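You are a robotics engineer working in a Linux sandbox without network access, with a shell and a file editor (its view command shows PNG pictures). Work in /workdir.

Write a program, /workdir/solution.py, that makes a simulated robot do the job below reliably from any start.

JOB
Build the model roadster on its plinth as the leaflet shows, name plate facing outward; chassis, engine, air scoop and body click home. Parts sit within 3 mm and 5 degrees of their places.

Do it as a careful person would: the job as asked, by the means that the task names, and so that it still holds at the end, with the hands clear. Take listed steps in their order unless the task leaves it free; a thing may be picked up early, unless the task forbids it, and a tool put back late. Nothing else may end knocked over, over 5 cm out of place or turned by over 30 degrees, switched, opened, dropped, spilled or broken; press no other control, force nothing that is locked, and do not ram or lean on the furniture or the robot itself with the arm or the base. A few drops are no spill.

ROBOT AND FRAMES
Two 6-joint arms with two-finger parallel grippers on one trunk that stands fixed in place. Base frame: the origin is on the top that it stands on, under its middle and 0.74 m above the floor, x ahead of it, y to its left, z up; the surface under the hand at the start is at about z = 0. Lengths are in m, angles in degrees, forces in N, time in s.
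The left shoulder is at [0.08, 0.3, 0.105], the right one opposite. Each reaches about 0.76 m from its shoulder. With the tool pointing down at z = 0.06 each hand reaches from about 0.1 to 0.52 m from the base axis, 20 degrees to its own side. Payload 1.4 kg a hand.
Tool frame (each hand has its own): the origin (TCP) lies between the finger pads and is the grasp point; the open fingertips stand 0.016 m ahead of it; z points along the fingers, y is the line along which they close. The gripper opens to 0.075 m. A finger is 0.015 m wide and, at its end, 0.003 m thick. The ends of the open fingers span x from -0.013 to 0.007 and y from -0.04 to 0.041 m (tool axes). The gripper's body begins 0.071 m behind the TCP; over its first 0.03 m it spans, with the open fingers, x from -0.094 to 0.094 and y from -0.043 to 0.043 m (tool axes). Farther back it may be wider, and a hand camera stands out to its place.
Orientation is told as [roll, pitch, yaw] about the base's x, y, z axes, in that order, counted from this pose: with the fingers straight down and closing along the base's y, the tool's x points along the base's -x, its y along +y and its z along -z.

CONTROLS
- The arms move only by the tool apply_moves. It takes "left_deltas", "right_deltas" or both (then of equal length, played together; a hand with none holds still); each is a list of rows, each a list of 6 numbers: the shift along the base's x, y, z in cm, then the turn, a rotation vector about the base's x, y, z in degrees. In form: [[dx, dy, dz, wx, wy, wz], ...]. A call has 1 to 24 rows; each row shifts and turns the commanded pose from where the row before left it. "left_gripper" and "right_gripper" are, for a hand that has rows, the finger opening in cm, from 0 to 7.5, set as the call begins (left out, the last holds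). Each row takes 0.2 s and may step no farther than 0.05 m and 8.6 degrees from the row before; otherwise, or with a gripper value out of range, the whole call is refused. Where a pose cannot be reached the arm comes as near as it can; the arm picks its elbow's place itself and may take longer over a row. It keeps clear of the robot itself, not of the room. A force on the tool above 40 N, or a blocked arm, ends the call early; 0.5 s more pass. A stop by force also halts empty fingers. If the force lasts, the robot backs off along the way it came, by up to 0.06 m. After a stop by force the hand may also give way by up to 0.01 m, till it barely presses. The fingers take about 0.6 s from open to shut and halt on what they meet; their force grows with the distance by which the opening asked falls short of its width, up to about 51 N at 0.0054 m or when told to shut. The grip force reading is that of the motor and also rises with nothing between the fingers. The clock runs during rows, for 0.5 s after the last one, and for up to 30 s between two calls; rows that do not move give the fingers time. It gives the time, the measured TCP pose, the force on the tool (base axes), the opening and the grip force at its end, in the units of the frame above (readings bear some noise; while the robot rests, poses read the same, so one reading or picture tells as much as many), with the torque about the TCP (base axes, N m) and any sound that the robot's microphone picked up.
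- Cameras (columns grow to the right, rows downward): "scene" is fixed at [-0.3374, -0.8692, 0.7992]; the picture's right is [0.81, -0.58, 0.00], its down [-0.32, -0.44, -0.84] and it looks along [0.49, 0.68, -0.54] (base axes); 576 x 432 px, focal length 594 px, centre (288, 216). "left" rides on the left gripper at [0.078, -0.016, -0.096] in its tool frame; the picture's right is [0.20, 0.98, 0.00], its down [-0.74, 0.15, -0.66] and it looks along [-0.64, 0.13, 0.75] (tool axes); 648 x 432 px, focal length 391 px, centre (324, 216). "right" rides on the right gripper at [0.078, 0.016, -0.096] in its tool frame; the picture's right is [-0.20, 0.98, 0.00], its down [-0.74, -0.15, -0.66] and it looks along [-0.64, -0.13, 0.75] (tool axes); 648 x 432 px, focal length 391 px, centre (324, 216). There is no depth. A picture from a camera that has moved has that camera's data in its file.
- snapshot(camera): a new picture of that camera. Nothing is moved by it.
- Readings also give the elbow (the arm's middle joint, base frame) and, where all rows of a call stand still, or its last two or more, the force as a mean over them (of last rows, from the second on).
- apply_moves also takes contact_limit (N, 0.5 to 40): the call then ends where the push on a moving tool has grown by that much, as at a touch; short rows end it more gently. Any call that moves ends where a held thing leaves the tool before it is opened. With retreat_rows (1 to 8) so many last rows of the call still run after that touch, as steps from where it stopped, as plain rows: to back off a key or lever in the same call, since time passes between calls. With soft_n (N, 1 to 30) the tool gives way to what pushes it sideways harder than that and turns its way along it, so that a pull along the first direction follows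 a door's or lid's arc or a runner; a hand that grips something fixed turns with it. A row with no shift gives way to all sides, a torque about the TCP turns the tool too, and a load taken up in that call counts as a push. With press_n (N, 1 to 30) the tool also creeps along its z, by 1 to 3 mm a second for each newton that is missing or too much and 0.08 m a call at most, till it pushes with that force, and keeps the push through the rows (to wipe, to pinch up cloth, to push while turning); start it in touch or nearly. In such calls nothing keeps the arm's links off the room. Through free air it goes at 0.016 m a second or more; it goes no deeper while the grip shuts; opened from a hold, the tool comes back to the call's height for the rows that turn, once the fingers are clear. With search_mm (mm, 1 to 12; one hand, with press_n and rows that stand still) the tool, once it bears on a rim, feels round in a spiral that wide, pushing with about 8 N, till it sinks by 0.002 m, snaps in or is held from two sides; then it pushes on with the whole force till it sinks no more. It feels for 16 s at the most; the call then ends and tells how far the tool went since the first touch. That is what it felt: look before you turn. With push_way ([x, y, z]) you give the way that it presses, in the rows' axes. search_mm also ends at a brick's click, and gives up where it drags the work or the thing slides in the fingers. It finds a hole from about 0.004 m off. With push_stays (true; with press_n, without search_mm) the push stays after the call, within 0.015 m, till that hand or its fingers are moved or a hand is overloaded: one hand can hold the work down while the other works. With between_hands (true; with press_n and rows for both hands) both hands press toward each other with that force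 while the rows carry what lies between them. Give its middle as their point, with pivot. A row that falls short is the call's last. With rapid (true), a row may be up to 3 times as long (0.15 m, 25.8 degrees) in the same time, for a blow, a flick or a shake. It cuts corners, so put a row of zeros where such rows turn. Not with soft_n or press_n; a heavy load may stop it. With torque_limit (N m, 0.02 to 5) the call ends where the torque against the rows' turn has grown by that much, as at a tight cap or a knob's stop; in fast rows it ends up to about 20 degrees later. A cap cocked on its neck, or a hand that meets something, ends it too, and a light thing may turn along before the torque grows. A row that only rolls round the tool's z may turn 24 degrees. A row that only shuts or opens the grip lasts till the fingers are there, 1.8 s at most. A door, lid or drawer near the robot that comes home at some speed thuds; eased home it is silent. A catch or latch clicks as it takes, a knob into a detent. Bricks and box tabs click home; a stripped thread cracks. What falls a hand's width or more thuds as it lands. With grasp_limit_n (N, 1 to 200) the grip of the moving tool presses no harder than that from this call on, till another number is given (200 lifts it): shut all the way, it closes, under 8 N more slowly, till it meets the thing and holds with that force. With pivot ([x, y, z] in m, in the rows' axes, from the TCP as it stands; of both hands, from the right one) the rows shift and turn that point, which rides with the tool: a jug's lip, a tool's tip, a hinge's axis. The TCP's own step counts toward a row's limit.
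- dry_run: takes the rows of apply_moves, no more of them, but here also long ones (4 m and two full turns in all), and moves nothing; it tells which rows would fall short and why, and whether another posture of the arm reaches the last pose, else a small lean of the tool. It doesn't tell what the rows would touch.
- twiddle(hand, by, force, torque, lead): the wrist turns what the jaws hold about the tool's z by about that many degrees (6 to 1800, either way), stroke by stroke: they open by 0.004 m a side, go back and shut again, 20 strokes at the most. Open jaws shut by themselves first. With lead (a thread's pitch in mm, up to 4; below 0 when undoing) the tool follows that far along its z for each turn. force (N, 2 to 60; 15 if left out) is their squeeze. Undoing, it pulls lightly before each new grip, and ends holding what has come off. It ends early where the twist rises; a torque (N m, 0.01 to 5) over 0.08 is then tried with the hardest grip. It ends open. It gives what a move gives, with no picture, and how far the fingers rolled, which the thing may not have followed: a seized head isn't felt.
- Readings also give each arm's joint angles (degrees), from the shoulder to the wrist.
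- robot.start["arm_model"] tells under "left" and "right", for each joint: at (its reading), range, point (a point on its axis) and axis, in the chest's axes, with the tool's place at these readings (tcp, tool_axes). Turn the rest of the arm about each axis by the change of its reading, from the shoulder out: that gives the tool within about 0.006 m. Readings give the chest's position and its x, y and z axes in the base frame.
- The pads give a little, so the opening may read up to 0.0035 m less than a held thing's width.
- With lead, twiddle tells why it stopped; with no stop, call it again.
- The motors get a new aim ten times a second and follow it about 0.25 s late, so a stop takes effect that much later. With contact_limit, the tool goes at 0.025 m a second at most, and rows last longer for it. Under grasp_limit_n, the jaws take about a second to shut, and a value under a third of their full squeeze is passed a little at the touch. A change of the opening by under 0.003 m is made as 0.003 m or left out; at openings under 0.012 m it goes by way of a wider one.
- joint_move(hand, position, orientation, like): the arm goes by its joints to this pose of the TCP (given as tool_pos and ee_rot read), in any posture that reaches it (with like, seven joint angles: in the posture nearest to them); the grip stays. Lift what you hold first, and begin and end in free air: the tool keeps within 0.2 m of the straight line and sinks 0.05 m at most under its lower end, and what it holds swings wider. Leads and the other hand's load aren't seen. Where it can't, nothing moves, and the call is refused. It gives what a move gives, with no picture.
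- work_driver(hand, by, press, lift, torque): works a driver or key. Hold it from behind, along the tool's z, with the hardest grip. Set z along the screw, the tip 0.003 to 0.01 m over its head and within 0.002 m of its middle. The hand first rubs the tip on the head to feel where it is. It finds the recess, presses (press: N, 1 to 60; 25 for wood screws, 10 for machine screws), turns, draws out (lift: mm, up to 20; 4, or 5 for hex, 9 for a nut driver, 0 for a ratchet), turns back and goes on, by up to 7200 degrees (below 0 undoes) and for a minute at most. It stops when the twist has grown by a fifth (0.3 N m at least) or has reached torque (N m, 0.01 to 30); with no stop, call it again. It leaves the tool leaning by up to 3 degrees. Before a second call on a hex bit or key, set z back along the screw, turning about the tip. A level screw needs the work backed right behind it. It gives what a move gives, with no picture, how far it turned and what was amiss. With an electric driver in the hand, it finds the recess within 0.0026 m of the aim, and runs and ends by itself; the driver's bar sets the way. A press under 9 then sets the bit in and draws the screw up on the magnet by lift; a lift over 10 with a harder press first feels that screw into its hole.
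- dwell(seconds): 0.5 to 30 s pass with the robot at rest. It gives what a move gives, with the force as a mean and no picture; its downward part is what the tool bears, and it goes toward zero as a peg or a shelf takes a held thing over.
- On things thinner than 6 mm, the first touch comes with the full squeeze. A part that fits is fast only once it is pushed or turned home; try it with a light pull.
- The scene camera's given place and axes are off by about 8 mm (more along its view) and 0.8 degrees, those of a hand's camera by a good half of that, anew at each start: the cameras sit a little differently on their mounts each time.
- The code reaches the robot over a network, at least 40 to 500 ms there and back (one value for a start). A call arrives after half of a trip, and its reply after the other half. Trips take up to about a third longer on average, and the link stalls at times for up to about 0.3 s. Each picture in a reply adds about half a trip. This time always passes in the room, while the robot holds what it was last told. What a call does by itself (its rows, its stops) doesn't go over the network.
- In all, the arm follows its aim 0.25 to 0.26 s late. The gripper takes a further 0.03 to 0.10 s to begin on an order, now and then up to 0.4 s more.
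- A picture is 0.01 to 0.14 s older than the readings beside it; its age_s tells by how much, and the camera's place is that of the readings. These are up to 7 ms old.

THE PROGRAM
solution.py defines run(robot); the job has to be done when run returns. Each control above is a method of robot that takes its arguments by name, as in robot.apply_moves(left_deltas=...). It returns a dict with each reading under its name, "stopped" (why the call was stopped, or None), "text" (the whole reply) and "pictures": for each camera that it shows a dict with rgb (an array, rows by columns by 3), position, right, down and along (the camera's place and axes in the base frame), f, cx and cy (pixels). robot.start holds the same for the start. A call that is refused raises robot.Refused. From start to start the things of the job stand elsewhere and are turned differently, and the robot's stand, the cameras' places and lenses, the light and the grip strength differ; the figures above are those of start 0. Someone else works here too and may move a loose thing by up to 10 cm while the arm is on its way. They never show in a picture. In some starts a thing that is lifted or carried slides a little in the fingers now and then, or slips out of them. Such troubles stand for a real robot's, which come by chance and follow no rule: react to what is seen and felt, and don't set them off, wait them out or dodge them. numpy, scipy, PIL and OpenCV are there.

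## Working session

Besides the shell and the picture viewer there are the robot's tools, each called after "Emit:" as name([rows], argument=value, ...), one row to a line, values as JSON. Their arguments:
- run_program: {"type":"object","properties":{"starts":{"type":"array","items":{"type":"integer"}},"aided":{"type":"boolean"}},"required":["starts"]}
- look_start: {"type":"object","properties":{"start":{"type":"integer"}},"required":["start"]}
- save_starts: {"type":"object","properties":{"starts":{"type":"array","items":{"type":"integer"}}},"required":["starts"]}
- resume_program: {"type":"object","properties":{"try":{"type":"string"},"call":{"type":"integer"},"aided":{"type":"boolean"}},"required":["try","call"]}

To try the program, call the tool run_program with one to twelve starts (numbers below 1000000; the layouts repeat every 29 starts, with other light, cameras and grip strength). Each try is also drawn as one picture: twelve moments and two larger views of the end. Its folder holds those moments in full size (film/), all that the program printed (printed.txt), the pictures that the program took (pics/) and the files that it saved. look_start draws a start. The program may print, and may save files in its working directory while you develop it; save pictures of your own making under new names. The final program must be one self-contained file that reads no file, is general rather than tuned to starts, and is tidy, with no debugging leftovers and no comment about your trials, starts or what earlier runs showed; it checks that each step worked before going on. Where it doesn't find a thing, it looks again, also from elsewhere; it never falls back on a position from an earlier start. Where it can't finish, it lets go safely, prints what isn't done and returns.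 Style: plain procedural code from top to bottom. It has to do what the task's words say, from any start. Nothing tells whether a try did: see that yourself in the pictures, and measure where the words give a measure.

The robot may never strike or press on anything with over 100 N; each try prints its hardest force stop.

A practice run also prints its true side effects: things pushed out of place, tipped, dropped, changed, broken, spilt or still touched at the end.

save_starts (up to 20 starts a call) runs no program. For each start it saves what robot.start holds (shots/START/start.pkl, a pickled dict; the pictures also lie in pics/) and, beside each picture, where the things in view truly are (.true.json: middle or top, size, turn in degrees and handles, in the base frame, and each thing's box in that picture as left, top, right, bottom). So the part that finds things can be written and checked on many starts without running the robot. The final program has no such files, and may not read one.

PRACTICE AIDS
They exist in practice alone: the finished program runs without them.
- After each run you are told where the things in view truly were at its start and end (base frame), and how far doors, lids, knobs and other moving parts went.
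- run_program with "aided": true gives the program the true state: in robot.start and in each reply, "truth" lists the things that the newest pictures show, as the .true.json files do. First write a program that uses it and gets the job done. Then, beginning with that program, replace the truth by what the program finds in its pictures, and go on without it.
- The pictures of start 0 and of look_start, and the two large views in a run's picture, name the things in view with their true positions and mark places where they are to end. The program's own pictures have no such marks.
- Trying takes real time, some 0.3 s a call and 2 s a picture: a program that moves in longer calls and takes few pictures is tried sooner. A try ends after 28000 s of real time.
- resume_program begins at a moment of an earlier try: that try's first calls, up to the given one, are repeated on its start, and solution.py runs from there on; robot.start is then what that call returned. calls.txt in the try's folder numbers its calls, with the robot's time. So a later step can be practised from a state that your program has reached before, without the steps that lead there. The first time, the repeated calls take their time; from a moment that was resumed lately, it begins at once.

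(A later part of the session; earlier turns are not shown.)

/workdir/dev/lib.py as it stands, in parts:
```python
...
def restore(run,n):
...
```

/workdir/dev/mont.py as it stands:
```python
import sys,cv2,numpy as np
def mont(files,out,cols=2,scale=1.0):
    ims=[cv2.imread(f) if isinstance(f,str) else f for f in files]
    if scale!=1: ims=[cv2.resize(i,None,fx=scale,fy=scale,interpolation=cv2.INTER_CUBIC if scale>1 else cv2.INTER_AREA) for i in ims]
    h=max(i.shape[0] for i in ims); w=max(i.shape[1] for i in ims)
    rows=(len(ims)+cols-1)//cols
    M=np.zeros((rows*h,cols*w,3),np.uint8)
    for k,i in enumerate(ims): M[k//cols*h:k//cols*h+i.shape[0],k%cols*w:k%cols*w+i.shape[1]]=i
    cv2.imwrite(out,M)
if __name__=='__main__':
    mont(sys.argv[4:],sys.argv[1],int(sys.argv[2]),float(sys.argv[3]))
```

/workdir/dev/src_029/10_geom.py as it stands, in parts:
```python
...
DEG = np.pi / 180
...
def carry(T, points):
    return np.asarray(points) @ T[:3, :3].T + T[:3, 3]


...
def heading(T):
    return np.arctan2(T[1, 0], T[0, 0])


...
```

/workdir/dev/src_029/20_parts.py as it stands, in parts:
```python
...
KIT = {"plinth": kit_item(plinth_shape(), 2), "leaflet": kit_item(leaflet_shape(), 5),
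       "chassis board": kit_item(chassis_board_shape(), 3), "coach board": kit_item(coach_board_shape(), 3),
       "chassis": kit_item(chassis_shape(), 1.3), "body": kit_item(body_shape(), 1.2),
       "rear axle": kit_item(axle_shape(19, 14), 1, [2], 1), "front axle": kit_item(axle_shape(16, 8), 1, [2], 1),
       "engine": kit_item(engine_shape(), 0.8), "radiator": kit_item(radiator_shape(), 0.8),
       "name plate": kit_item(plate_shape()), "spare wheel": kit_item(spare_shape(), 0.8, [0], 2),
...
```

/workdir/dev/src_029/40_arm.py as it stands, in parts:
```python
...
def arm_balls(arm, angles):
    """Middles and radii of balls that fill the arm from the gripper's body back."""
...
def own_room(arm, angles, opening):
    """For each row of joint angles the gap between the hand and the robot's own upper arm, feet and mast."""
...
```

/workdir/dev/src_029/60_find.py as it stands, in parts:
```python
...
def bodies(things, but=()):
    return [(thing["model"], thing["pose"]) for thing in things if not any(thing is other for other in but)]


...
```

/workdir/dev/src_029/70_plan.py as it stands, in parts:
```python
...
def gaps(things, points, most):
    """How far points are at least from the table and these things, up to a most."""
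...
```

```bash
cd /workdir && cat > /tmp/g.py <<'E'
exec(open("/workdir/dev/lib.py").read())
d,w,pics=restore('029_start104',83);arm=pics[0]['arm'];a=pics[0]['angles'];print((a/DEG).round(1),own_room(arm,a[None],0.022))
m,r=arm_balls(arm,a);th=bodies(w['things']);print(np.c_[m,r,gaps(th,m,0.2)-r].round(3))
L=w['things'][3]['pose'];print(L[:3,3],heading(L)/DEG, carry(L,KIT['leaflet']['corners']).round(3))
E
python /tmp/g.py; cp runs/029_start104/end.jpg /tmp/a.jpg; python -c "
import cv2,numpy as np
a=cv2.imread('/workdir/runs/029_start104/film/06_629s.png');b=cv2.imread('/workdir/runs/029_start104/end.jpg');print(a.shape,b.shape);cv2.imwrite('/tmp/a.png',a)"
```

```text
[-18.9  33.    5.9 -11.2  31.7 -48.4] [0.127]
[[0.356 0.196 0.063 0.012 0.039]
 [0.422 0.21  0.062 0.012 0.023]
 [0.349 0.228 0.092 0.012 0.068]
 [0.415 0.243 0.091 0.012 0.043]
 [0.342 0.258 0.118 0.012 0.096]
 [0.409 0.272 0.118 0.012 0.061]
 [0.35  0.307 0.188 0.02  0.138]
 [0.364 0.272 0.168 0.018 0.118]
 [0.386 0.217 0.108 0.034 0.054]
 [0.391 0.194 0.134 0.034 0.061]
 [0.394 0.179 0.154 0.04  0.061]
 [0.437 0.164 0.133 0.04  0.013]
 [0.45  0.16  0.187 0.035 0.031]
 [0.423 0.169 0.221 0.045 0.061]
 [0.286 0.217 0.336 0.04  0.16 ]
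 [0.331 0.202 0.299 0.04  0.16 ]
 [0.375 0.186 0.262 0.04  0.127]
 [0.207 0.245 0.327 0.045 0.155]
 [0.174 0.257 0.273 0.045 0.15 ]
 [0.139 0.27  0.214 0.045 0.101]
 [0.106 0.282 0.159 0.045 0.093]
 [0.073 0.293 0.105 0.045 0.052]]
[0.427 0.063 0.001] -1.1807826601682303 [[ 0.423 -0.147  0.001]
 [ 0.558 -0.15   0.265]
 [ 0.432  0.273  0.001]
 [ 0.566  0.27   0.265]
 [ 0.424 -0.147  0.   ]
 [ 0.559 -0.15   0.265]
 [ 0.433  0.273  0.   ]
 [ 0.567  0.27   0.265]
 [ 0.616 -0.151  0.001]
 [ 0.616 -0.151  0.002]
 [ 0.625  0.269  0.001]
 [ 0.625  0.269  0.002]]
(400, 640, 3) (432, 576, 3)
```

View /tmp/a.png

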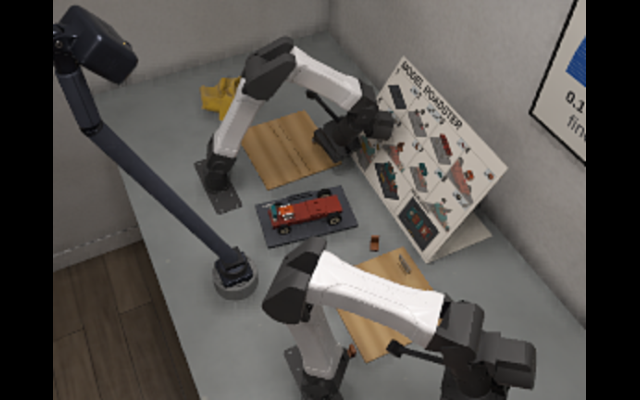

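```bash
cd /workdir && grep -B14 -A3 "OFF" runs/029_start93/log.txt | grep -v "refit" | cut -c1-170; grep -A12 "PLAN wind" runs/029_start93/log.txt | head -0; awk '/PLAN wind/{n++} n==1' runs/029_start93/log.txt | grep -v refit | head -16 | cut -c1-170; for s in 101 89 88; do grep -m1 -A16 "PLAN rear" runs/029_start$s/log.txt | grep "check\|down\|hover" | cut -c1-150; grep -A9 "check" runs/029_start$s/log.txt | grep -m3 "check\|inspect" | cut -c1-150;  done; grep -h gripped runs/02[679]*/log.txt | sed 's/.*of//; s/[][]/ /g' | awk '{m=sqrt($2*$2+$3*$3+$4*$4); print int(m*2)/2}' | sort -n | uniq -c | tr '\n' ';'
```

```text
[588 270s]   check #152 [0.79, 0.49, 0.77, 0.78, 0.78, 0.77] [ 0.8  1.5 -1.5  1.3 -0.9  0. ]
[591 275s]   check #154 [0.71, 0.41, 0.71, 0.72, 0.72, 0.71] [ 0.5  0.1  0.   0.6 -0.3  0. ]
[593 278s]   check #156 [0.67, 0.63, 0.64, 0.64, 0.59, 0.47] [-0.1 -0.4 -0.3  0.1  0.4 -1.4]
[595 282s]   check #158 [0.73, 0.65, 0.73, 0.66, 0.48, 0.53] [-0.5  0.3  0.7  0.6  0.2 -2.1]
[597 284s]   check #160 [0.5, 0.65, 0.68, 0.48, 0.48, 0.69] [ 0.6  0.6  2.1 -5.9  0.9  1.2]
[601 288s]   check #162 [0.47, 0.65, 0.6, 0.5, 0.48, 0.66] [-0.1  1.   3.  -5.7  1.6  1.4]
[603 291s]   check #164 [0.44, 0.61, 0.63, 0.43, 0.47, 0.62] [ 0.8  0.   2.4 -8.4 -0.5  1.1]
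[603 291s] OFF windscreen
[612 298s] inspect windscreen #165 [371.  74.  73.] yaw 18 up [-0.04, -0.15, 0.99] [(1.56, 0), (1.45, 0), (1.09, 177), (1.07, 8)] 1.4
[612 299s] PLAN windscreen left final width 4 tilt 16 8
[491 211s] PLAN windscreen right final width 4 tilt 22 22
[498 212s]   gripped 3.2 of 3.8 [ 0.6  0.2  0.3  0.   0.1 -0.1]
[507 216s]   load2 #123 0.58 [ 1.2 -0.4 -1.9 -0.2  0.   0.1]
[512 219s]   load2 #126 0.63 [-0.7  0.1 -1.  -0.4  1.5 -0.1]
[515 219s]   hover [ 0.4 -1.1  9.2 -0.1  0.1 -0.1]
[517 219s]   down 3 0 [ 0.2 -0.7  0.5 -0.3  0.3 -0.1] 3.2
[518 219s]   down 6 0 [ 0.4 -0.6 -0.8 -0.   0.1 -0.1] 3.2
[519 219s]   down 1 0 [ 0.6 -0.1  1.   0.2 -0.1  0.1] 3.2
[522 224s]   load2 #129 0.64 [-0.1  0.2 -0.  -0.4 -0.8 -0.2]
[523 224s]   down 6 0 [-0.3  0.  -1.2  0.6  0.2  0.1] 3.2
[524 224s]   down 1 0 [-0.2  0.2  0.   0.5  0.2  0.1] 3.2
[530 227s]   check #131 [0.76, 0.59, 0.74, 0.73, 0.43, 0.46] [-0.1 -0.4 -0.2 -1.  -0.6  0.4]
[530 227s] DONE windscreen
[540 235s] inspect name plate #132 [ 452. -243.   21.] yaw -86 up [0.01, -0.0, 1.0] [(1.67, 0), (1.67, 0), (1.37, 179), (1.37, 179)] 2.0
[540 236s] PLAN name plate right final width 4 tilt 7 6
[548 237s]   gripped 3.0 of 4.0 [ 0.6  0.   0.8  0.2  0.  -0. ]
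[68 58s]   hover [-0.  -0.2  5.4 -0.  -0.  -0.1]
[70 58s]   down 3 0 [-1.5  1.2 -0.7 -0.  -0.   0. ] 4.8
[71 58s]   down 6 0 [-1.7  1.1 -0.9 -0.  -0.  -0.1] 4.8
[72 58s]   down 1 0 [-1.   1.3 -0.4  0.   0.   0. ] 4.8
[77 59s]   check #9 [0.75, 0.56, 0.47, 0.62, 0.55, 0.56] [-0.   1.5 -1.2 -1.1 -0.1 -0.3]
[81 60s]   check #11 [0.69, 0.69, 0.51, 0.62, 0.69, 0.69] [-0.5  2.2 -0.1 -0.5 -0.   0.1]
[77 59s]   check #9 [0.75, 0.56, 0.47, 0.62, 0.55, 0.56] [-0.   1.5 -1.2 -1.1 -0.1 -0.3]
[81 60s]   check #11 [0.69, 0.69, 0.51, 0.62, 0.69, 0.69] [-0.5  2.2 -0.1 -0.5 -0.   0.1]
[83 61s]   check #13 [0.63, 0.64, 0.42, 0.55, 0.63, 0.63] [-0.5  2.2  0.  -0.3 -0.   0.1]
[61 52s]   hover [ 0.  -0.   4.6  0.2  0.1 -0.1]
[63 52s]   down 3 0 [ 0.5 -0.8 -0.4  0.1  0.  -0.1] 4.8
[64 52s]   down 6 0 [ 0.6 -0.9 -0.6  0.1  0.  -0.1] 4.8
[65 52s]   down 1 0 [ 0.8 -1.2  0.   0.1  0.  -0.1] 4.8
[70 53s]   check #9 [0.56, 0.77, 0.55, 0.6, 0.78, 0.78] [ 2.  -2.5 -1.1 -0.4 -0.2 -0.2]
[74 54s]   check #11 [0.7, 0.7, 0.54, 0.57, 0.7, 0.7] [ 1.6 -2.2 -0.  -0.2 -0.1 -0.2]
[70 53s]   check #9 [0.56, 0.77, 0.55, 0.6, 0.78, 0.78] [ 2.  -2.5 -1.1 -0.4 -0.2 -0.2]
[74 54s]   check #11 [0.7, 0.7, 0.54, 0.57, 0.7, 0.7] [ 1.6 -2.2 -0.  -0.2 -0.1 -0.2]
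[77 55s]   check #13 [0.69, 0.69, 0.45, 0.63, 0.69, 0.69] [ 1.6 -2.2  0.  -0.1 -0.  -0.2]
[71 53s]   hover [ 0.3 -0.5  5.6  0.  -0.  -0. ]
[73 53s]   down 3 0 [ 2.4 -0.6 -0.2  0.  -0.3  0. ] 4.6
[74 53s]   down 6 0 [ 2.8 -0.  -0.6  0.  -0.1  0. ] 4.6
[75 53s]   down 1 0 [ 2.7  0.  -0.3  0.  -0.2  0. ] 4.6
[80 53s]   check #9 [0.61, 0.82, 0.61, 0.55, 0.81, 0.82] [ 3.  -0.3 -0.2  0.  -0.4 -0.2]
[83 54s]   check #11 [0.79, 0.8, 0.52, 0.56, 0.8, 0.81] [ 2.9 -0.3  0.   0.  -0.1 -0.2]
[80 53s]   check #9 [0.61, 0.82, 0.61, 0.55, 0.81, 0.82] [ 3.  -0.3 -0.2  0.  -0.4 -0.2]
[83 54s]   check #11 [0.79, 0.8, 0.52, 0.56, 0.8, 0.81] [ 2.9 -0.3  0.   0.  -0.1 -0.2]
[88 56s]   check #13 [0.79, 0.78, 0.48, 0.49, 0.79, 0.8] [ 2.9 -0.3  0.1  0.  -0.1 -0.2]
     66 0;    241 0.5;    108 1;     18 1.5;     11 2;      3 2.5;      6 3;      1 4.5;
```

```bash
cd /workdir; ls; wc -l src/*; cat mk.sh final.sh; cat src/70_plan.py
```

```text
dev
final.sh
lg.sh
mk.sh
pics
runs
shots
sm.py
sm.sh
solution.py
src
start0
   229 src/10_geom.py
   189 src/20_parts.py
   133 src/30_fit.py
   159 src/40_arm.py
   131 src/45_move.py
   110 src/50_see.py
   141 src/55_colour.py
   332 src/60_find.py
   253 src/70_plan.py
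   200 src/80_look.py
   338 src/90_work.py
  2215 total
#!/bin/bash
cd /workdir; cat src/*.py dev/tail.py "$@" > solution.py; python -m py_compile solution.py && rm -rf __pycache__
#!/bin/bash
cd /workdir; cat src/*.py | grep -v '^ *note(' > solution.py; python -c "import ast;ast.parse(open('solution.py').read())"; grep -n "note" solution.py; wc -l solution.py


# ---------------------------------------------------------------- room and routes

PARK = (45, -15, 20, -25, 0, 0)
STAND_OFF = 0.04
REGRASP = 5.0


def gaps(things, points, most):
    """How far points are at least from the table and these things, up to a most."""
    flat = points.reshape(-1, 3)
    gap = np.minimum(flat[:, 2], most)
    for model, T in nearby(things, flat.mean(0), np.linalg.norm(np.ptp(flat, axis=0)) + most):
        local = (flat - T[:3, 3]) @ T[:3, :3]
        near = np.flatnonzero((np.abs(local - model["middle"]) - model["half"]).max(1) < gap)
        for some in np.array_split(near, 1 + len(near) // 5000) if len(near) else ():
            gap[some] = np.minimum(gap[some], depth_in(model, np.float32(local[some]))[:, ~model["hole"]].min(1))
    return gap.reshape(points.shape[:-1])


def other_arm(world, arm):
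    return next(other for other in world["arms"] if other is not arm)


def room(world, arm, angles, opening, things, now=False):
    """For each row of joint angles the least gap between the arm and all else.

    That is as things are now, or else with an empty hand and the other arm parked.
    """
    points = finger_points(opening)
    if now and arm["load"]:
        points = np.vstack([points, carry(arm["held"], arm["load"]["model"]["feet"])])
    middles, radii = whole_arm(arm, angles, opening)
    other = other_arm(world, arm)
    theirs, their_radii = whole_arm(other, other["angles"] if now else mirrored(other, PARK), other["opening"])
    spare = [gaps(things, carry_each(tool_at(arm, angles), points), 0.02),
             gaps(things, middles[:, :21], 0.07) - radii[:21] - 0.002,
             (cdist(middles.reshape(-1, 3), theirs) - their_radii).min(1).reshape(len(angles), -1) - radii - 0.025]
    return np.min([gap.min(1) for gap in spare] + [own_room(arm, angles, opening)], 0)


def route(world, arm, goal, opening):
    """Joint angles that lead freely from where the arm is to a goal, or None."""
    things, begin = bodies(world["things"], [arm["load"]]), arm["angles"]
    ends = room(world, arm, np.array([begin, goal]), opening, things, True)

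    def raised(angles, by):
        return (angles + np.radians([0, -by, 0.2 * by, 0.4 * by, 0, 0])).clip(LOWEST + 2 * DEG, HIGHEST - 2 * DEG)

    def lifted(angles, by):
        return angles_for(arm, shifted(tool_at(arm, angles), by * UP))

    def tucked(angles, lean):
        return np.r_[angles[0], np.radians([lean, 5 - lean, -25, 0]), angles[5]]

    def free(a, b):
        count = int(np.abs((b - a) * (0.5, 0.5, 0.4, 0.25, 0.2, 0.1)).sum() / 0.008) + 2
        stops = np.linspace(a, b, count)
        places = tool_at(arm, stops)[:, :3, 3]
        needed = np.min([gap - 0.002 + 0.15 * np.linalg.norm(places - tool_at(arm, end)[:3, 3], axis=1)
                         for gap, end in zip(ends, (begin, goal))], 0).clip(None, 0.016)
        return all((room(world, arm, stops[k::4], opening, things, True) > needed[k::4]).all() for k in range(min(4, count)))

    stops = [begin, goal] + [f(end, by) for end in (begin, goal) for f, amounts in
                             ((lifted, (0.04, 0.09)), (raised, (10, 25)), (tucked, (-15, -40))) for by in amounts]
    stops = np.array([stop for k, stop in enumerate(stops) if k < 2 or leeway(stop) > 1])
    lengths = cdist(*[stops * (1, 1, 1, 0.6, 0.5, 0.3)] * 2) + 0.15
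    tested = set()
    while True:
        before = dijkstra(lengths, indices=0, return_predecessors=True)[1]
        if before[1] < 0:
            return None
        chain = [1]
        while chain[0]:
            chain.insert(0, before[chain[0]])
        for leg in zip(chain, chain[1:]):
            if leg not in tested and not free(*stops[list(leg)]):
                lengths[leg] = np.inf
                break
            tested.add(leg)
        else:
            return stops[chain]


def travel(world, arm, goal, opening=None):
    """Go to joint angles by a free route. Tells whether the arm got there."""
    if leeway(goal) < 0:
        return False
    way = route(world, arm, goal, arm["opening"] if opening is None else opening)
    if way is not None and drive(arm, [stop + arm["bias"] for stop in way[1:] for _ in range(2)], opening):
        learn_bias(arm, way[-2])
        return True
    if not arm["load"] or holding(arm):
        arm["barred"].append(goal)
    return False


def park(world, arm):
    goal = mirrored(arm, PARK)
    return np.abs(arm["angles"] - goal).max() < 3 * DEG or travel(world, arm, goal)


def backed(tool, by):
    return tool @ pose(p=(0, 0, -by))


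def posture_costs(arm, angles):
    """What speaks against these joint angles: limits nearby, and postures that the arm was barred from."""
    spare = leeway(angles)
    costs = np.where(spare > 3, ((14 - spare).clip(0) / 6) ** 2, np.inf)
    for barred in arm["barred"]:
        costs = costs + 4 * (np.abs(np.nan_to_num(angles) - barred).max(-1) < 12 * DEG)
    return costs


# ---------------------------------------------------------------- choosing grasps

def grasps_of(kind):
    """All tool poses, in the part's frame, that grip it cleanly, with their widths, bites and costs."""
    model, grasps = KIT[kind], []
    rolls = model["alike"][: 1 if model["round"] is None else 24]
    if "grasps" not in model:
        for point, axis, width, bite, cost in GRIPS[kind]:
            for flip in (1, -1)[: 2 if model["round"] != 2 else 1]:
                y = flip * np.eye(3)[axis]
                for z in spin(axis, np.arange(48) * 7.5 * DEG)[:, :, (axis + 1) % 3]:
                    tool = pose(np.c_[np.cross(y, z), y, z], np.multiply(point, MM)) @ pose(p=(0, 0, (bite - 16) * MM))
                    fingers = np.vstack([carry(backed(tool, by), finger_points((width + 2) * MM)) for by in (0, 0.008, 0.016)])
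                    if depth_in(model, fingers)[:, ~model["hole"]].min() > 0.3 * MM:
                        grasps += [(S @ tool, width * MM, bite * MM, cost) for S in rolls]
        model["grasps"] = tuple(map(np.array, zip(*grasps)))
    return model["grasps"]


def reach_costs(arm, tools):
    """What speaks against tool poses, as far as that is told without regard to other things."""
    costs = np.full(tools.shape[:-2], np.inf, np.float32)
    hull = np.array([(-0.094, 0, -0.052), (-0.096, 0, -0.085), (0.1, 0, -0.1), (0.006, 0, 0.016), (-0.004, 0, 0.016)])
    lowest = (tools[..., 2, :3] @ hull.T).min(-1) + tools[..., 2, 3]
    index = np.nonzero((tools[..., 2, 2] < -0.42) & (lowest > 0.5 * MM))
    tools = tools[index]
    tilt, glance = np.arccos(-tools[:, 2, 2].clip(-1, 1)), np.arccos((tools[:, 2, :3] @ (0.6, 0, -0.8)).clip(-1, 1))
    costs[index] = (tilt / (32 * DEG)) ** 2 + (glance / (70 * DEG)) ** 4 + posture_costs(arm, angles_for(arm, tools))
    return costs


def stance(world, arm, thing, T, grasp, width, built):
    """Cost of taking or leaving a part at pose T by this grasp, and how wide the fingers open for it."""
    tool = T @ grasp
    things = bodies(world["things"], [thing])
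    coming = angles_for(arm, np.array([backed(tool, by) for by in np.linspace(0, STAND_OFF, 5)]))
    rising = angles_for(arm, shifted(tool, np.linspace(0, 0.045 if built else 0.03, 4)[:, None] * UP))
    cost = posture_costs(arm, np.vstack([coming, rising])).max() / 2
    if not np.isfinite(cost):
        return np.inf, width
    cost += (max(0.025 - own_room(arm, coming, 0.075).min(), 0) / 0.012) ** 2
    lifting = room(world, arm, rising, width, things).min()
    options = []
    for slack, worry in ((0.003, 0), (0.005, 0)) if built else ((0.01, 0), (0.007, 0.3), (0.0045, 1.2), (0.003, 3)):
        opening = min(max(width + 2 * slack, 0.014), 0.075)
        gap = min(lifting, room(world, arm, coming, opening, things).min())
        options.append((worry + (max(0.004 - gap, 0) / 0.002) ** 2 if gap > 0.6 * MM else np.inf, -opening))
    return cost + min(options)[0], -min(options)[1]


def lay_bys(world, thing):
    """Poses in which the part could be put down for another grasp."""
    model, others = thing["model"], [other for other in world["things"] if other is not thing]
    heights, clutter = relief(others), relief(others, True)
    clutter[:, :240], clutter[:, 960:] = [np.where(part > 0, part, 1) for part in (clutter[:, :240], clutter[:, 960:])]
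    rough = cv2.morphologyEx(clutter, cv2.MORPH_GRADIENT, np.ones((17, 17), np.uint8)) + (clutter > 0.008)
    sheet = thing["kind"] in ("windscreen", "name plate")
    rests = model["rests"][int(sheet):]
    rests = np.array([R for k, R in enumerate(rests) if k == 0 or R[2] @ thing["pose"][2, :3] > 0.9 or np.abs(R[2]).max() > 0.99])
    count = 8000
    turns = spin(2, CHANCE.uniform(0, 2 * np.pi, count)) @ rests[CHANCE.integers(-len(rests), len(rests), count).clip(0)]
    places = CHANCE.uniform((0.15, -0.38, 0), (0.46, 0.38, 0), (count, 3))
    poses = pose(turns, places - turns @ model["middle"])
    level = np.concatenate([height_at(rough, carry_each(some, model["feet"])).max(1) < MM for some in np.split(poses, 8)])
    poses = lowered(model, poses[level][:700], heights)[0]
    return np.concatenate([poses, np.reshape(racks_of(thing["kind"], others) if sheet else [], (-1, 4, 4))])


def tipping_poses(world, thing):
    """Poses at lay-bys from which the part, once let go, falls onto another side than now."""
    model, spots = thing["model"], lay_bys(world, thing)
    turns = Rotation.random(len(spots), CHANCE).as_matrix()
    poses = pose(turns, carry_each(spots, model["middle"]) - turns @ model["middle"])
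    return lowered(model, poses[turns[:, 2] @ thing["pose"][2, :3] < 0.6], relief(world["things"]))[0]


def cheapest_way(costs, goals):
    """From costs for each pose, arm and grasp, the cheapest way's cost and its stances, each (pose, arm, grasp).

    The first pose is where the part lies, then come its goals, then lay-bys.
    """
    onward, target = costs[1:goals].min(0), costs[1:goals].argmin(0) + 1
    legs = [(target, None)]
    for _ in range(3 if len(costs) > goals else 0):
        through = (costs[goals:] + onward).reshape(len(costs) - goals, -1)
        ways = costs[goals:] + (through.min(1) + REGRASP)[:, None, None]
        better = ways.min(0) < onward
        onward, target = np.where(better, ways.min(0), onward), np.where(better, ways.argmin(0) + goals, target)
        legs.append((target, through.argmin(1)))
    total = costs[0] + onward
    stances, state, (a, g) = [], 0, np.unravel_index(total.argmin(), total.shape)
    for target, taken in legs[::-1]:
        stances += [(state, a, g), (target[a, g], a, g)]
        state = target[a, g]
        if state < goals:
            return total.min(), stances
        a, g = np.unravel_index(taken[state - goals], total.shape)


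def plan(world, thing, goals, final):
    """The next carry of a part: straight to one of its goals, or to a lay-by on the way. None if there is no way.

    Of goals that are not final the most upright is best. Room is checked only along the cheapest way,
    and with each round what is unchecked counts as dearer.
    """
    arms, (grasps, widths, bites, dislikes) = world["arms"], grasps_of(thing["kind"])

    def costs_at(poses):
        return np.array([[reach_costs(arm, T @ grasps) for arm in arms] for T in poses]) + np.float32(dislikes / 2)

    states = np.concatenate([[thing["pose"]], goals])
    costs, count, at_goal = costs_at(states), len(states), goals[:, None] @ grasps if final else None
    costs[1:] += 0 if final else 10 * (1 - goals[:, 2, 2, None, None])
    openings, spots = np.zeros_like(costs), lay_bys(world, thing) if final else []
    for round_ in range(400):
        cost, stances = cheapest_way(costs + np.float32(0.02 * round_) * (openings == 0), count)
        if len(spots) and cost > costs[0].min() + costs[1:].min() + REGRASP + 1.5:
            more = costs_at(spots)
            states, costs = np.concatenate([states, spots]), np.concatenate([costs, more])
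            openings, spots = np.concatenate([openings, np.zeros_like(more)]), []
        elif not np.isfinite(cost):
            break
        elif all(openings[key] for key in stances):
            (_, a, g), (state, _, _) = stances[:2]
            return {"arm": arms[a], "grasp": grasps[g], "width": widths[g], "bite": bites[g], "final": final and state < count,
                    "origin": states[0], "target": states[state], "wide": openings[stances[0]], "loose": openings[stances[1]]}
        else:
            for state, a, g in (key for key in stances if not openings[key]):
                near, built = np.flatnonzero(np.isfinite(costs[state, a])), final and 0 < state < count
                for h in near[np.argsort(np.abs(grasps[near] - grasps[g]).sum((1, 2)))[:6]]:
                    if not openings[state, a, h]:
                        twins = built and np.abs(at_goal - at_goal[state - 1, h]).max((2, 3)) < 1e-6
                        same, k = np.nonzero(twins) if built else (state - 1, h)
                        extra, opening = stance(world, arms[a], thing, states[state], grasps[h], widths[h], built)
                        costs[same + 1, a, k] += extra
                        openings[same + 1, a, k] = opening
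    return None
```

```bash
cd /workdir; cat src/90_work.py
```

```text
# ---------------------------------------------------------------- taking, carrying and fitting parts

SHEET = 0.005


def turned_weights(R, weights):
    """Weights given in the axes of R, in the outer axes."""
    return block_diag(R, R) @ weights @ block_diag(R, R).T


def carried(arm):
    """Bring the pose of the part in the hand up to date, and give it."""
    arm["load"]["pose"] = tool_now(arm) @ arm["held"]
    return arm["load"]["pose"]


def see_load(arm, leg, pictures, others=()):
    """Find in pictures how the part sits in the fingers, where it may have slid or turned. Tells whether it was seen.

    A sheet that is held by its faces shows only its edge to the hand's own camera, which tells nothing.
    """
    thing, tool, alone = arm["load"], tool_now(arm), len(pictures) == 1
    if alone and leg["width"] < SHEET:
        return True
    pinch = tool @ pose(p=(0, 0, 0.016 - leg["bite"]))
    group = [(thing["model"], inv(pinch) @ tool @ arm["held"])]
    fits = []
    for slid in (0, 3, 6, 9):
        weights = turned_weights(pinch[:3, :3], belief((2, 0.4, 0.25 if alone and not slid else 1.5), (0.7, 4, 0.7)))
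        for x, tilt in ((0, 0), (-3, 0), (3, 0), (0, -10), (0, 10), (0, -20), (0, 20)):
            begin = pinch @ pose(spin(1, tilt * DEG), (x * MM, 0, slid * MM))
            T, found, _ = fit(group, begin, pictures, others, weights, None, (3, 1.5, 1), 250)
            shift, angle = apart(T, pinch)
            fits.append((found - 0.05 * (slid > 0) - 0.008 * shift / MM - 0.004 * angle / DEG, found, T))
        _, found, T = max(fits, key=lambda option: option[0])
        if found > 0.7:
            break
    note("load", thing, pictures, T @ group[0][1], found, between(pinch, T) @ block_diag(pinch[:3, :3], pinch[:3, :3]), others, tool, arm["held"], leg["bite"])
    if found > 0.4:
        arm["held"] = inv(tool) @ T @ group[0][1]
    carried(arm)
    return found > 0.4


def take(world, thing, leg):
    """Grip a part and lift it. Tells whether it is in the hand."""
    arm, grasp = leg["arm"], leg["grasp"]
    if not park(world, other_arm(world, arm)):
        return False
    if not travel(world, arm, angles_for(arm, backed(thing["pose"] @ grasp, STAND_OFF)), leg["wide"]):
        return False
    before = thing["pose"]
    if not refit(world, [thing], snap(arm), belief((2, 2, 0.4), (0.7, 0.7, 3)), 0.35 if thing["kind"] == "air scoop" else 0.45):
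        return False
    tool = like(thing["model"], thing["pose"], before) @ grasp
    near = backed(tool, 0.014)
    if not (glide(arm, near, 0.008) and settle(arm, near) and glide(arm, tool) and settle(arm, tool, MM, 2)):
        glide(arm, backed(tool_now(arm), STAND_OFF))
        return False
    taken = inv(tool_now(arm)) @ tool
    set_fingers(arm, 0)
    set_fingers(arm, 0)
    note("gripped", arm, leg, taken)
    slip = between(np.eye(4), taken) * (1, 0, 1, 0, 1, 0)
    arm.update(load=thing, width=leg["width"], held=nudged(np.eye(4), slip) @ inv(grasp))
    for rise, step in ((0.015, 0.003), (0.02, 0.008)):
        if holding(arm):
            glide(arm, shifted(tool_now(arm), rise * UP), step)
    if not holding(arm):
        let_go(world, arm, leg["wide"])
        return False
    see_load(arm, leg, [snap(arm)])
    return True


def let_go(world, arm, opening):
    """Open the fingers where they are and draw them away."""
    thing = arm["load"]
    thing["pose"] = lowered(thing["model"], carried(arm), relief(world["things"]))[0]
    arm["load"] = None
    drive(arm, [arm["angles"] + arm["bias"]])
    set_fingers(arm, opening)
    away = tool_now(arm)
    glide(arm, backed(away, 0.015))
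    glide(arm, backed(away, STAND_OFF), 0.01)


def tool_for(arm, T):
    """The tool pose that brings the part in the hand to pose T."""
    return like(arm["load"]["model"], T, carried(arm)) @ inv(arm["held"])


def bring(world, arm, T):
    """Carry the part in the hand to pose T. Tells whether it got there."""
    return holding(arm) and travel(world, arm, angles_for(arm, T @ inv(arm["held"]))) and holding(arm)


def take_in(world, leg, step, in_doubt):
    """Find the part in the hand and what it goes on anew, in doubt from two sides. Tells whether both were seen."""
    arm, site = leg["arm"], site_of(world, step)
    picture = snap(arm)
    seen = see_load(arm, leg, [picture])
    carried(arm)
    if not refit_site(world, step, picture):
        return False
    side = (in_doubt or not seen or leg["width"] < SHEET) and side_view(world, arm["load"], site)
    return bool(side) and see_load(arm, leg, [picture, side], bodies(site) + hand_of(arm)) or seen


def hover(world, leg, step, offset, in_doubt=False):
    """Hold the part so many mm off its place and look again. Tells whether it got there and all was seen."""
    arm = leg["arm"]
    there = settle(arm, tool_for(arm, place_for(world["things"], step) @ pose(p=np.multiply(offset, MM))), 1.5 * MM, 2)
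    return there and holding(arm) and take_in(world, leg, step, in_doubt)


def shortfall(arm, goal):
    """The step from its goal to where the part in the hand is."""
    return between(goal, like(arm["load"]["model"], carried(arm), goal))


def bear_down(arm, goal, force, sway=0, rock=0):
    """Press the part in the hand down in the bearing of its goal, swaying it by so many mm or rocking it by so many degrees.

    Gives its height over the goal, which counts as endless where it has slid off to one side.
    """
    model, here = arm["load"]["model"], carried(arm)
    goal_here = like(model, goal, here)
    here = pose(goal_here[:3, :3], np.r_[(goal_here if sway else here)[:2, 3], here[2, 3]])
    twist, hinge = min(sway * MM / model["radius"] / 4, 2.5 * DEG), unit(tool_now(arm)[:3, 1] * (1, 1, 0))
    moves = [np.r_[sway * MM * np.cos(a), sway * MM * np.sin(a), 0, rock * DEG * np.cos(a) * hinge + twist * np.sin(2 * a) * UP]
             for a in np.arange(11 if sway or rock else 0) * 45 * DEG + CHANCE.uniform(0, 2 * np.pi)]
    push(arm, [nudged(here, move) @ inv(arm["held"]) for move in moves + [np.zeros(6)]], force, here[:3, 3])
    miss = shortfall(arm, goal)
    note("down", arm, miss, force, sway + rock * 100)
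    return miss[2] if np.hypot(*miss[:2]) < 5 * MM else np.inf


def learn_from_touch(arm, rise):
    """A touch tells the part's height better than the camera does: move it so much higher along the line of sight."""
    ray = unit(middle_of(arm["load"]) - (tool_now(arm) @ arm["mount"])[:3, 3])
    arm["held"] = inv(tool_now(arm)) @ shifted(carried(arm), ray * rise / min(ray[2], -0.6))


def feel_in(arm, goal, depth, sure):
    """Lower the part in the hand and work it round until it has sunk into its socket. Gives its height over the goal."""
    high = first = bear_down(arm, goal, 3)
    if 0.6 * depth < high < depth + 0.004:
        learn_from_touch(arm, 0.7 * (depth - 0.5 * MM - high))
        first = shortfall(arm, goal)[2]
    for force, sway in ((3, 5), (2, 7), (2.5, 10)):
        sunk = high < sure or high < min(first - 0.003, 0.5 * depth)
        if holding(arm) and high < depth + 0.004 and not (sunk or arm["clicked"]):
            high = bear_down(arm, goal, force, sway)
    return high


def click_home(arm, goal, pushes):
    """Press the part in the hand down harder and harder, by (force, degrees of rocking), until it clicks and stays so."""
    for force, rock in pushes:
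        if arm["clicked"] or not holding(arm) or bear_down(arm, goal, force, 0, rock) == np.inf:
            break
        for eased in (0.55 * force, 0.2 * force) if arm["clicked"] else ():
            bear_down(arm, goal, eased)


def insert(world, leg, step, attempt):
    """Lower the part in the hand into its place and push it home. Tells whether it went home."""
    arm, goal, depth, clicks = leg["arm"], place_for(world["things"], step), step[3] * MM, step[4]
    deep = max(0.5 * depth + 0.6 * MM * clicks, 2.4 * MM)
    aim = shifted(goal, 0.8 * MM * np.sqrt(max(attempt - 1, 0)) * spin(2, attempt * 137 * DEG)[0])
    settle(arm, tool_for(arm, shifted(aim, (depth + 2.5 * MM) * UP)), 0.7 * MM)
    note("hover", shortfall(arm, goal))
    glide(arm, tool_for(arm, aim), 0.002)
    high = feel_in(arm, aim, depth, deep if clicks else 1.6 * MM)
    home = holding(arm) and high < deep
    if clicks and home:
        rock = min(4, 1.5 * MM / arm["load"]["model"]["radius"] / DEG)
        click_home(arm, goal, ((7, 0), (12, 0), (17, 0), (22, 0), (22, rock), (27, 0), (32, rock)))
    elif clicks:
        click_home(arm, goal, ((9, 0), (17, 0)) if attempt % 3 == 2 and high < depth + 0.004 else ())
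    elif home:
        bear_down(arm, goal, 6)
        if (leg["width"] < SHEET or high > 1.6 * MM) and bear_down(arm, goal, 1) < deep and take_in(world, leg, step, True):
            goal = place_for(world["things"], step)
            home = bear_down(arm, goal, 6) < deep
    bear_down(arm, goal, 1)
    return arm["clicked"] if clicks else home


def work_in(world, leg, step):
    """Insert the part in the hand, looking again after each miss. Tells whether it went home."""
    arm = leg["arm"]
    arm["clicked"] = False
    for attempt in range(8):
        if not hover(world, leg, step, (0, 0, step[3] + 5), attempt > 0):
            return False
        if insert(world, leg, step, attempt):
            return True
        glide(arm, shifted(tool_now(arm), 0.006 * UP))
    return False


def lay_down(world, leg, places):
    """Put the part in the hand down in the first of these poses that it can be brought to or, in a rack, be fitted into."""
    arm, thing = leg["arm"], leg["arm"]["load"]
    for T in places:
        racks = [rack for rack in RACKS if rack[0] == thing["kind"] and sits(world, dict(thing, pose=T), rack, 3)]
        if not bring(world, arm, shifted(T, 0.025 * UP)):
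            continue
        if not racks:
            see_load(arm, leg, [snap(arm)])
            settle(arm, tool_for(arm, shifted(T, 0.01 * UP)))
            glide(arm, tool_for(arm, shifted(T, -0.0015 * UP)), 0.003)
        if not racks or work_in(world, leg, racks[0]):
            break
    park(world, other_arm(world, arm))
    let_go(world, arm, leg["wide"])


def sits(world, thing, step, share=1.0):
    """Whether a part lies within this share of the play that its place allows."""
    off, angle = gap_between(thing["model"], thing["pose"], place_for(world["things"], step))
    return off < 2.5 * MM * share and angle < 4.4 * DEG * share


def in_place(world, thing, step, picture):
    """Whether a part sits in its place, going by this picture and in doubt by two more."""
    model, plinth, views = thing["model"], world["plinth"], []
    while picture:
        refit_site(world, step, picture)
        views.append((picture, inv(plinth["pose"]) @ picture["pose"]))
        goal, pictures = place_for(world["things"], step), [dict(view, pose=plinth["pose"] @ L) for view, L in views]
        begins = [goal, shifted(goal, (step[3] - 1) * MM * UP)]
        begins += [goal @ pose(spin(axis, tilt * DEG), 0.002 * UP) for axis in (0, 1) for tilt in both(7)]
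        fits = [fit([(model, np.eye(4))], T, pictures, bodies(car_of(world), [thing]), belief(2, 4), None, (3, 1.5, 1), 300)
                for T in begins]
        thing["pose"], found, _ = max(fits, key=lambda option: option[1] + 0.04 * (option is fits[0]))
        note("check", world, thing, pictures, goal, [f[1] for f in fits])
        if found > 0.5 and sits(world, thing, step, (0.75, 0.85, 1)[len(views) - 1]):
            return True
        picture = len(views) < 3 and look_at(world, thing, pictures)
    return False


def mount(world, thing, leg, step):
    """Fit the part in the hand to the car. Tells whether it sits in its place."""
    arm, (kind, _, place, depth, clicks) = leg["arm"], step
    aside = {"seat": (0, 4 * np.sign(place[1])), "body": (-4, 0)}.get(kind)
    stops = [(*aside, high) for high in (46, 30, depth + 6)] if aside else [(0, 0, depth + 20)]
    if bring(world, arm, shifted(leg["target"], place_for(world["things"], step)[:3, :3] @ stops[0] * MM)):
        home = all(hover(world, leg, step, stop) for stop in stops) and work_in(world, leg, step)
        park(world, other_arm(world, arm))
        if home:
            let_go(world, arm, leg["loose"])
            return arm["clicked"] if clicks else in_place(world, thing, step, snap(arm))
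        if holding(arm):
            glide(arm, shifted(tool_now(arm), (stops[0][2] * MM - shortfall(arm, place_for(world["things"], step))[2]) * UP))
    lay_down(world, leg, [leg["origin"]])
    survey_again(world)
    return False


def locate(world, step):
    """A loose part for this step, looked at from near by; None if there is none to be seen."""
    for round_ in range(5):
        if round_:
            survey_again(world)
        loose = [thing for thing in world["things"] if thing["kind"] == step[0] and not thing["built"]]
        for thing in sorted(loose, key=lambda thing: apart(thing["pose"], place_for(world["things"], step))[0]):
            if inspect(world, thing):
                world["in_vain"] = []
                return thing
            world["in_vain"].append(middle_of(thing))
    return None


def work_on(world, thing, step):
    """Carry a part to its place, or to a lay-by on the way there. Tells whether it now sits in its place."""
    if not step[4] and sits(world, thing, step):
        return True
    goals = place_for(world["things"], step) @ thing["model"]["alike"]
    leg = plan(world, thing, goals, True) or plan(world, thing, goals, True)
    leg = leg or plan(world, thing, tipping_poses(world, thing), False)
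    note("plan", thing, leg)
    if leg is None:
        survey_again(world)
    elif take(world, thing, leg):
        if leg["final"]:
            return mount(world, thing, leg, step)
        lay_down(world, leg, [leg["target"], leg["origin"]])
    return False


def steps_left(world):
    return [step for step in STEPS if all(thing["built"] != step for thing in world["things"])]


def check_car(world):
    """Look again at the parts that merely sit on the car; any that has come off is loose again."""
    for thing in car_of(world)[1:]:
        step = thing["built"]
        if not step[4] and "axle" not in step[0]:
            if in_place(world, thing, step, look_at(world, thing)):
                thing["pose"] = place_for(world["things"], step)
            else:
                thing["built"] = None
                note("OFF", step[0])


def build_car(world):
    """Take the leaflet's steps in their order, for as long as the next one can be done."""
    tries = dict.fromkeys(STEPS, 0)
    while steps_left(world):
        step = steps_left(world)[0]
        tries[step] += 1
        thing = locate(world, step) if tries[step] <= 10 else None
        if thing is None:
            break
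        if work_on(world, thing, step):
            thing.update(pose=place_for(world["things"], step), built=step)
            note("DONE", step[0])
        if [left[0] for left in steps_left(world)[:1]] in ([], ["body"]):
            check_car(world)


def run(robot):
    world = first_survey(robot)
    if world is None:
        print("Nothing done: the plinth and the parts boards were not found.")
        return
    build_car(world)
    for arm in world["arms"]:
        park(world, arm)
    left = [step[0] for step in steps_left(world)]
    print("Not done: " + ", ".join(left) if left else "The roadster is built.")
```

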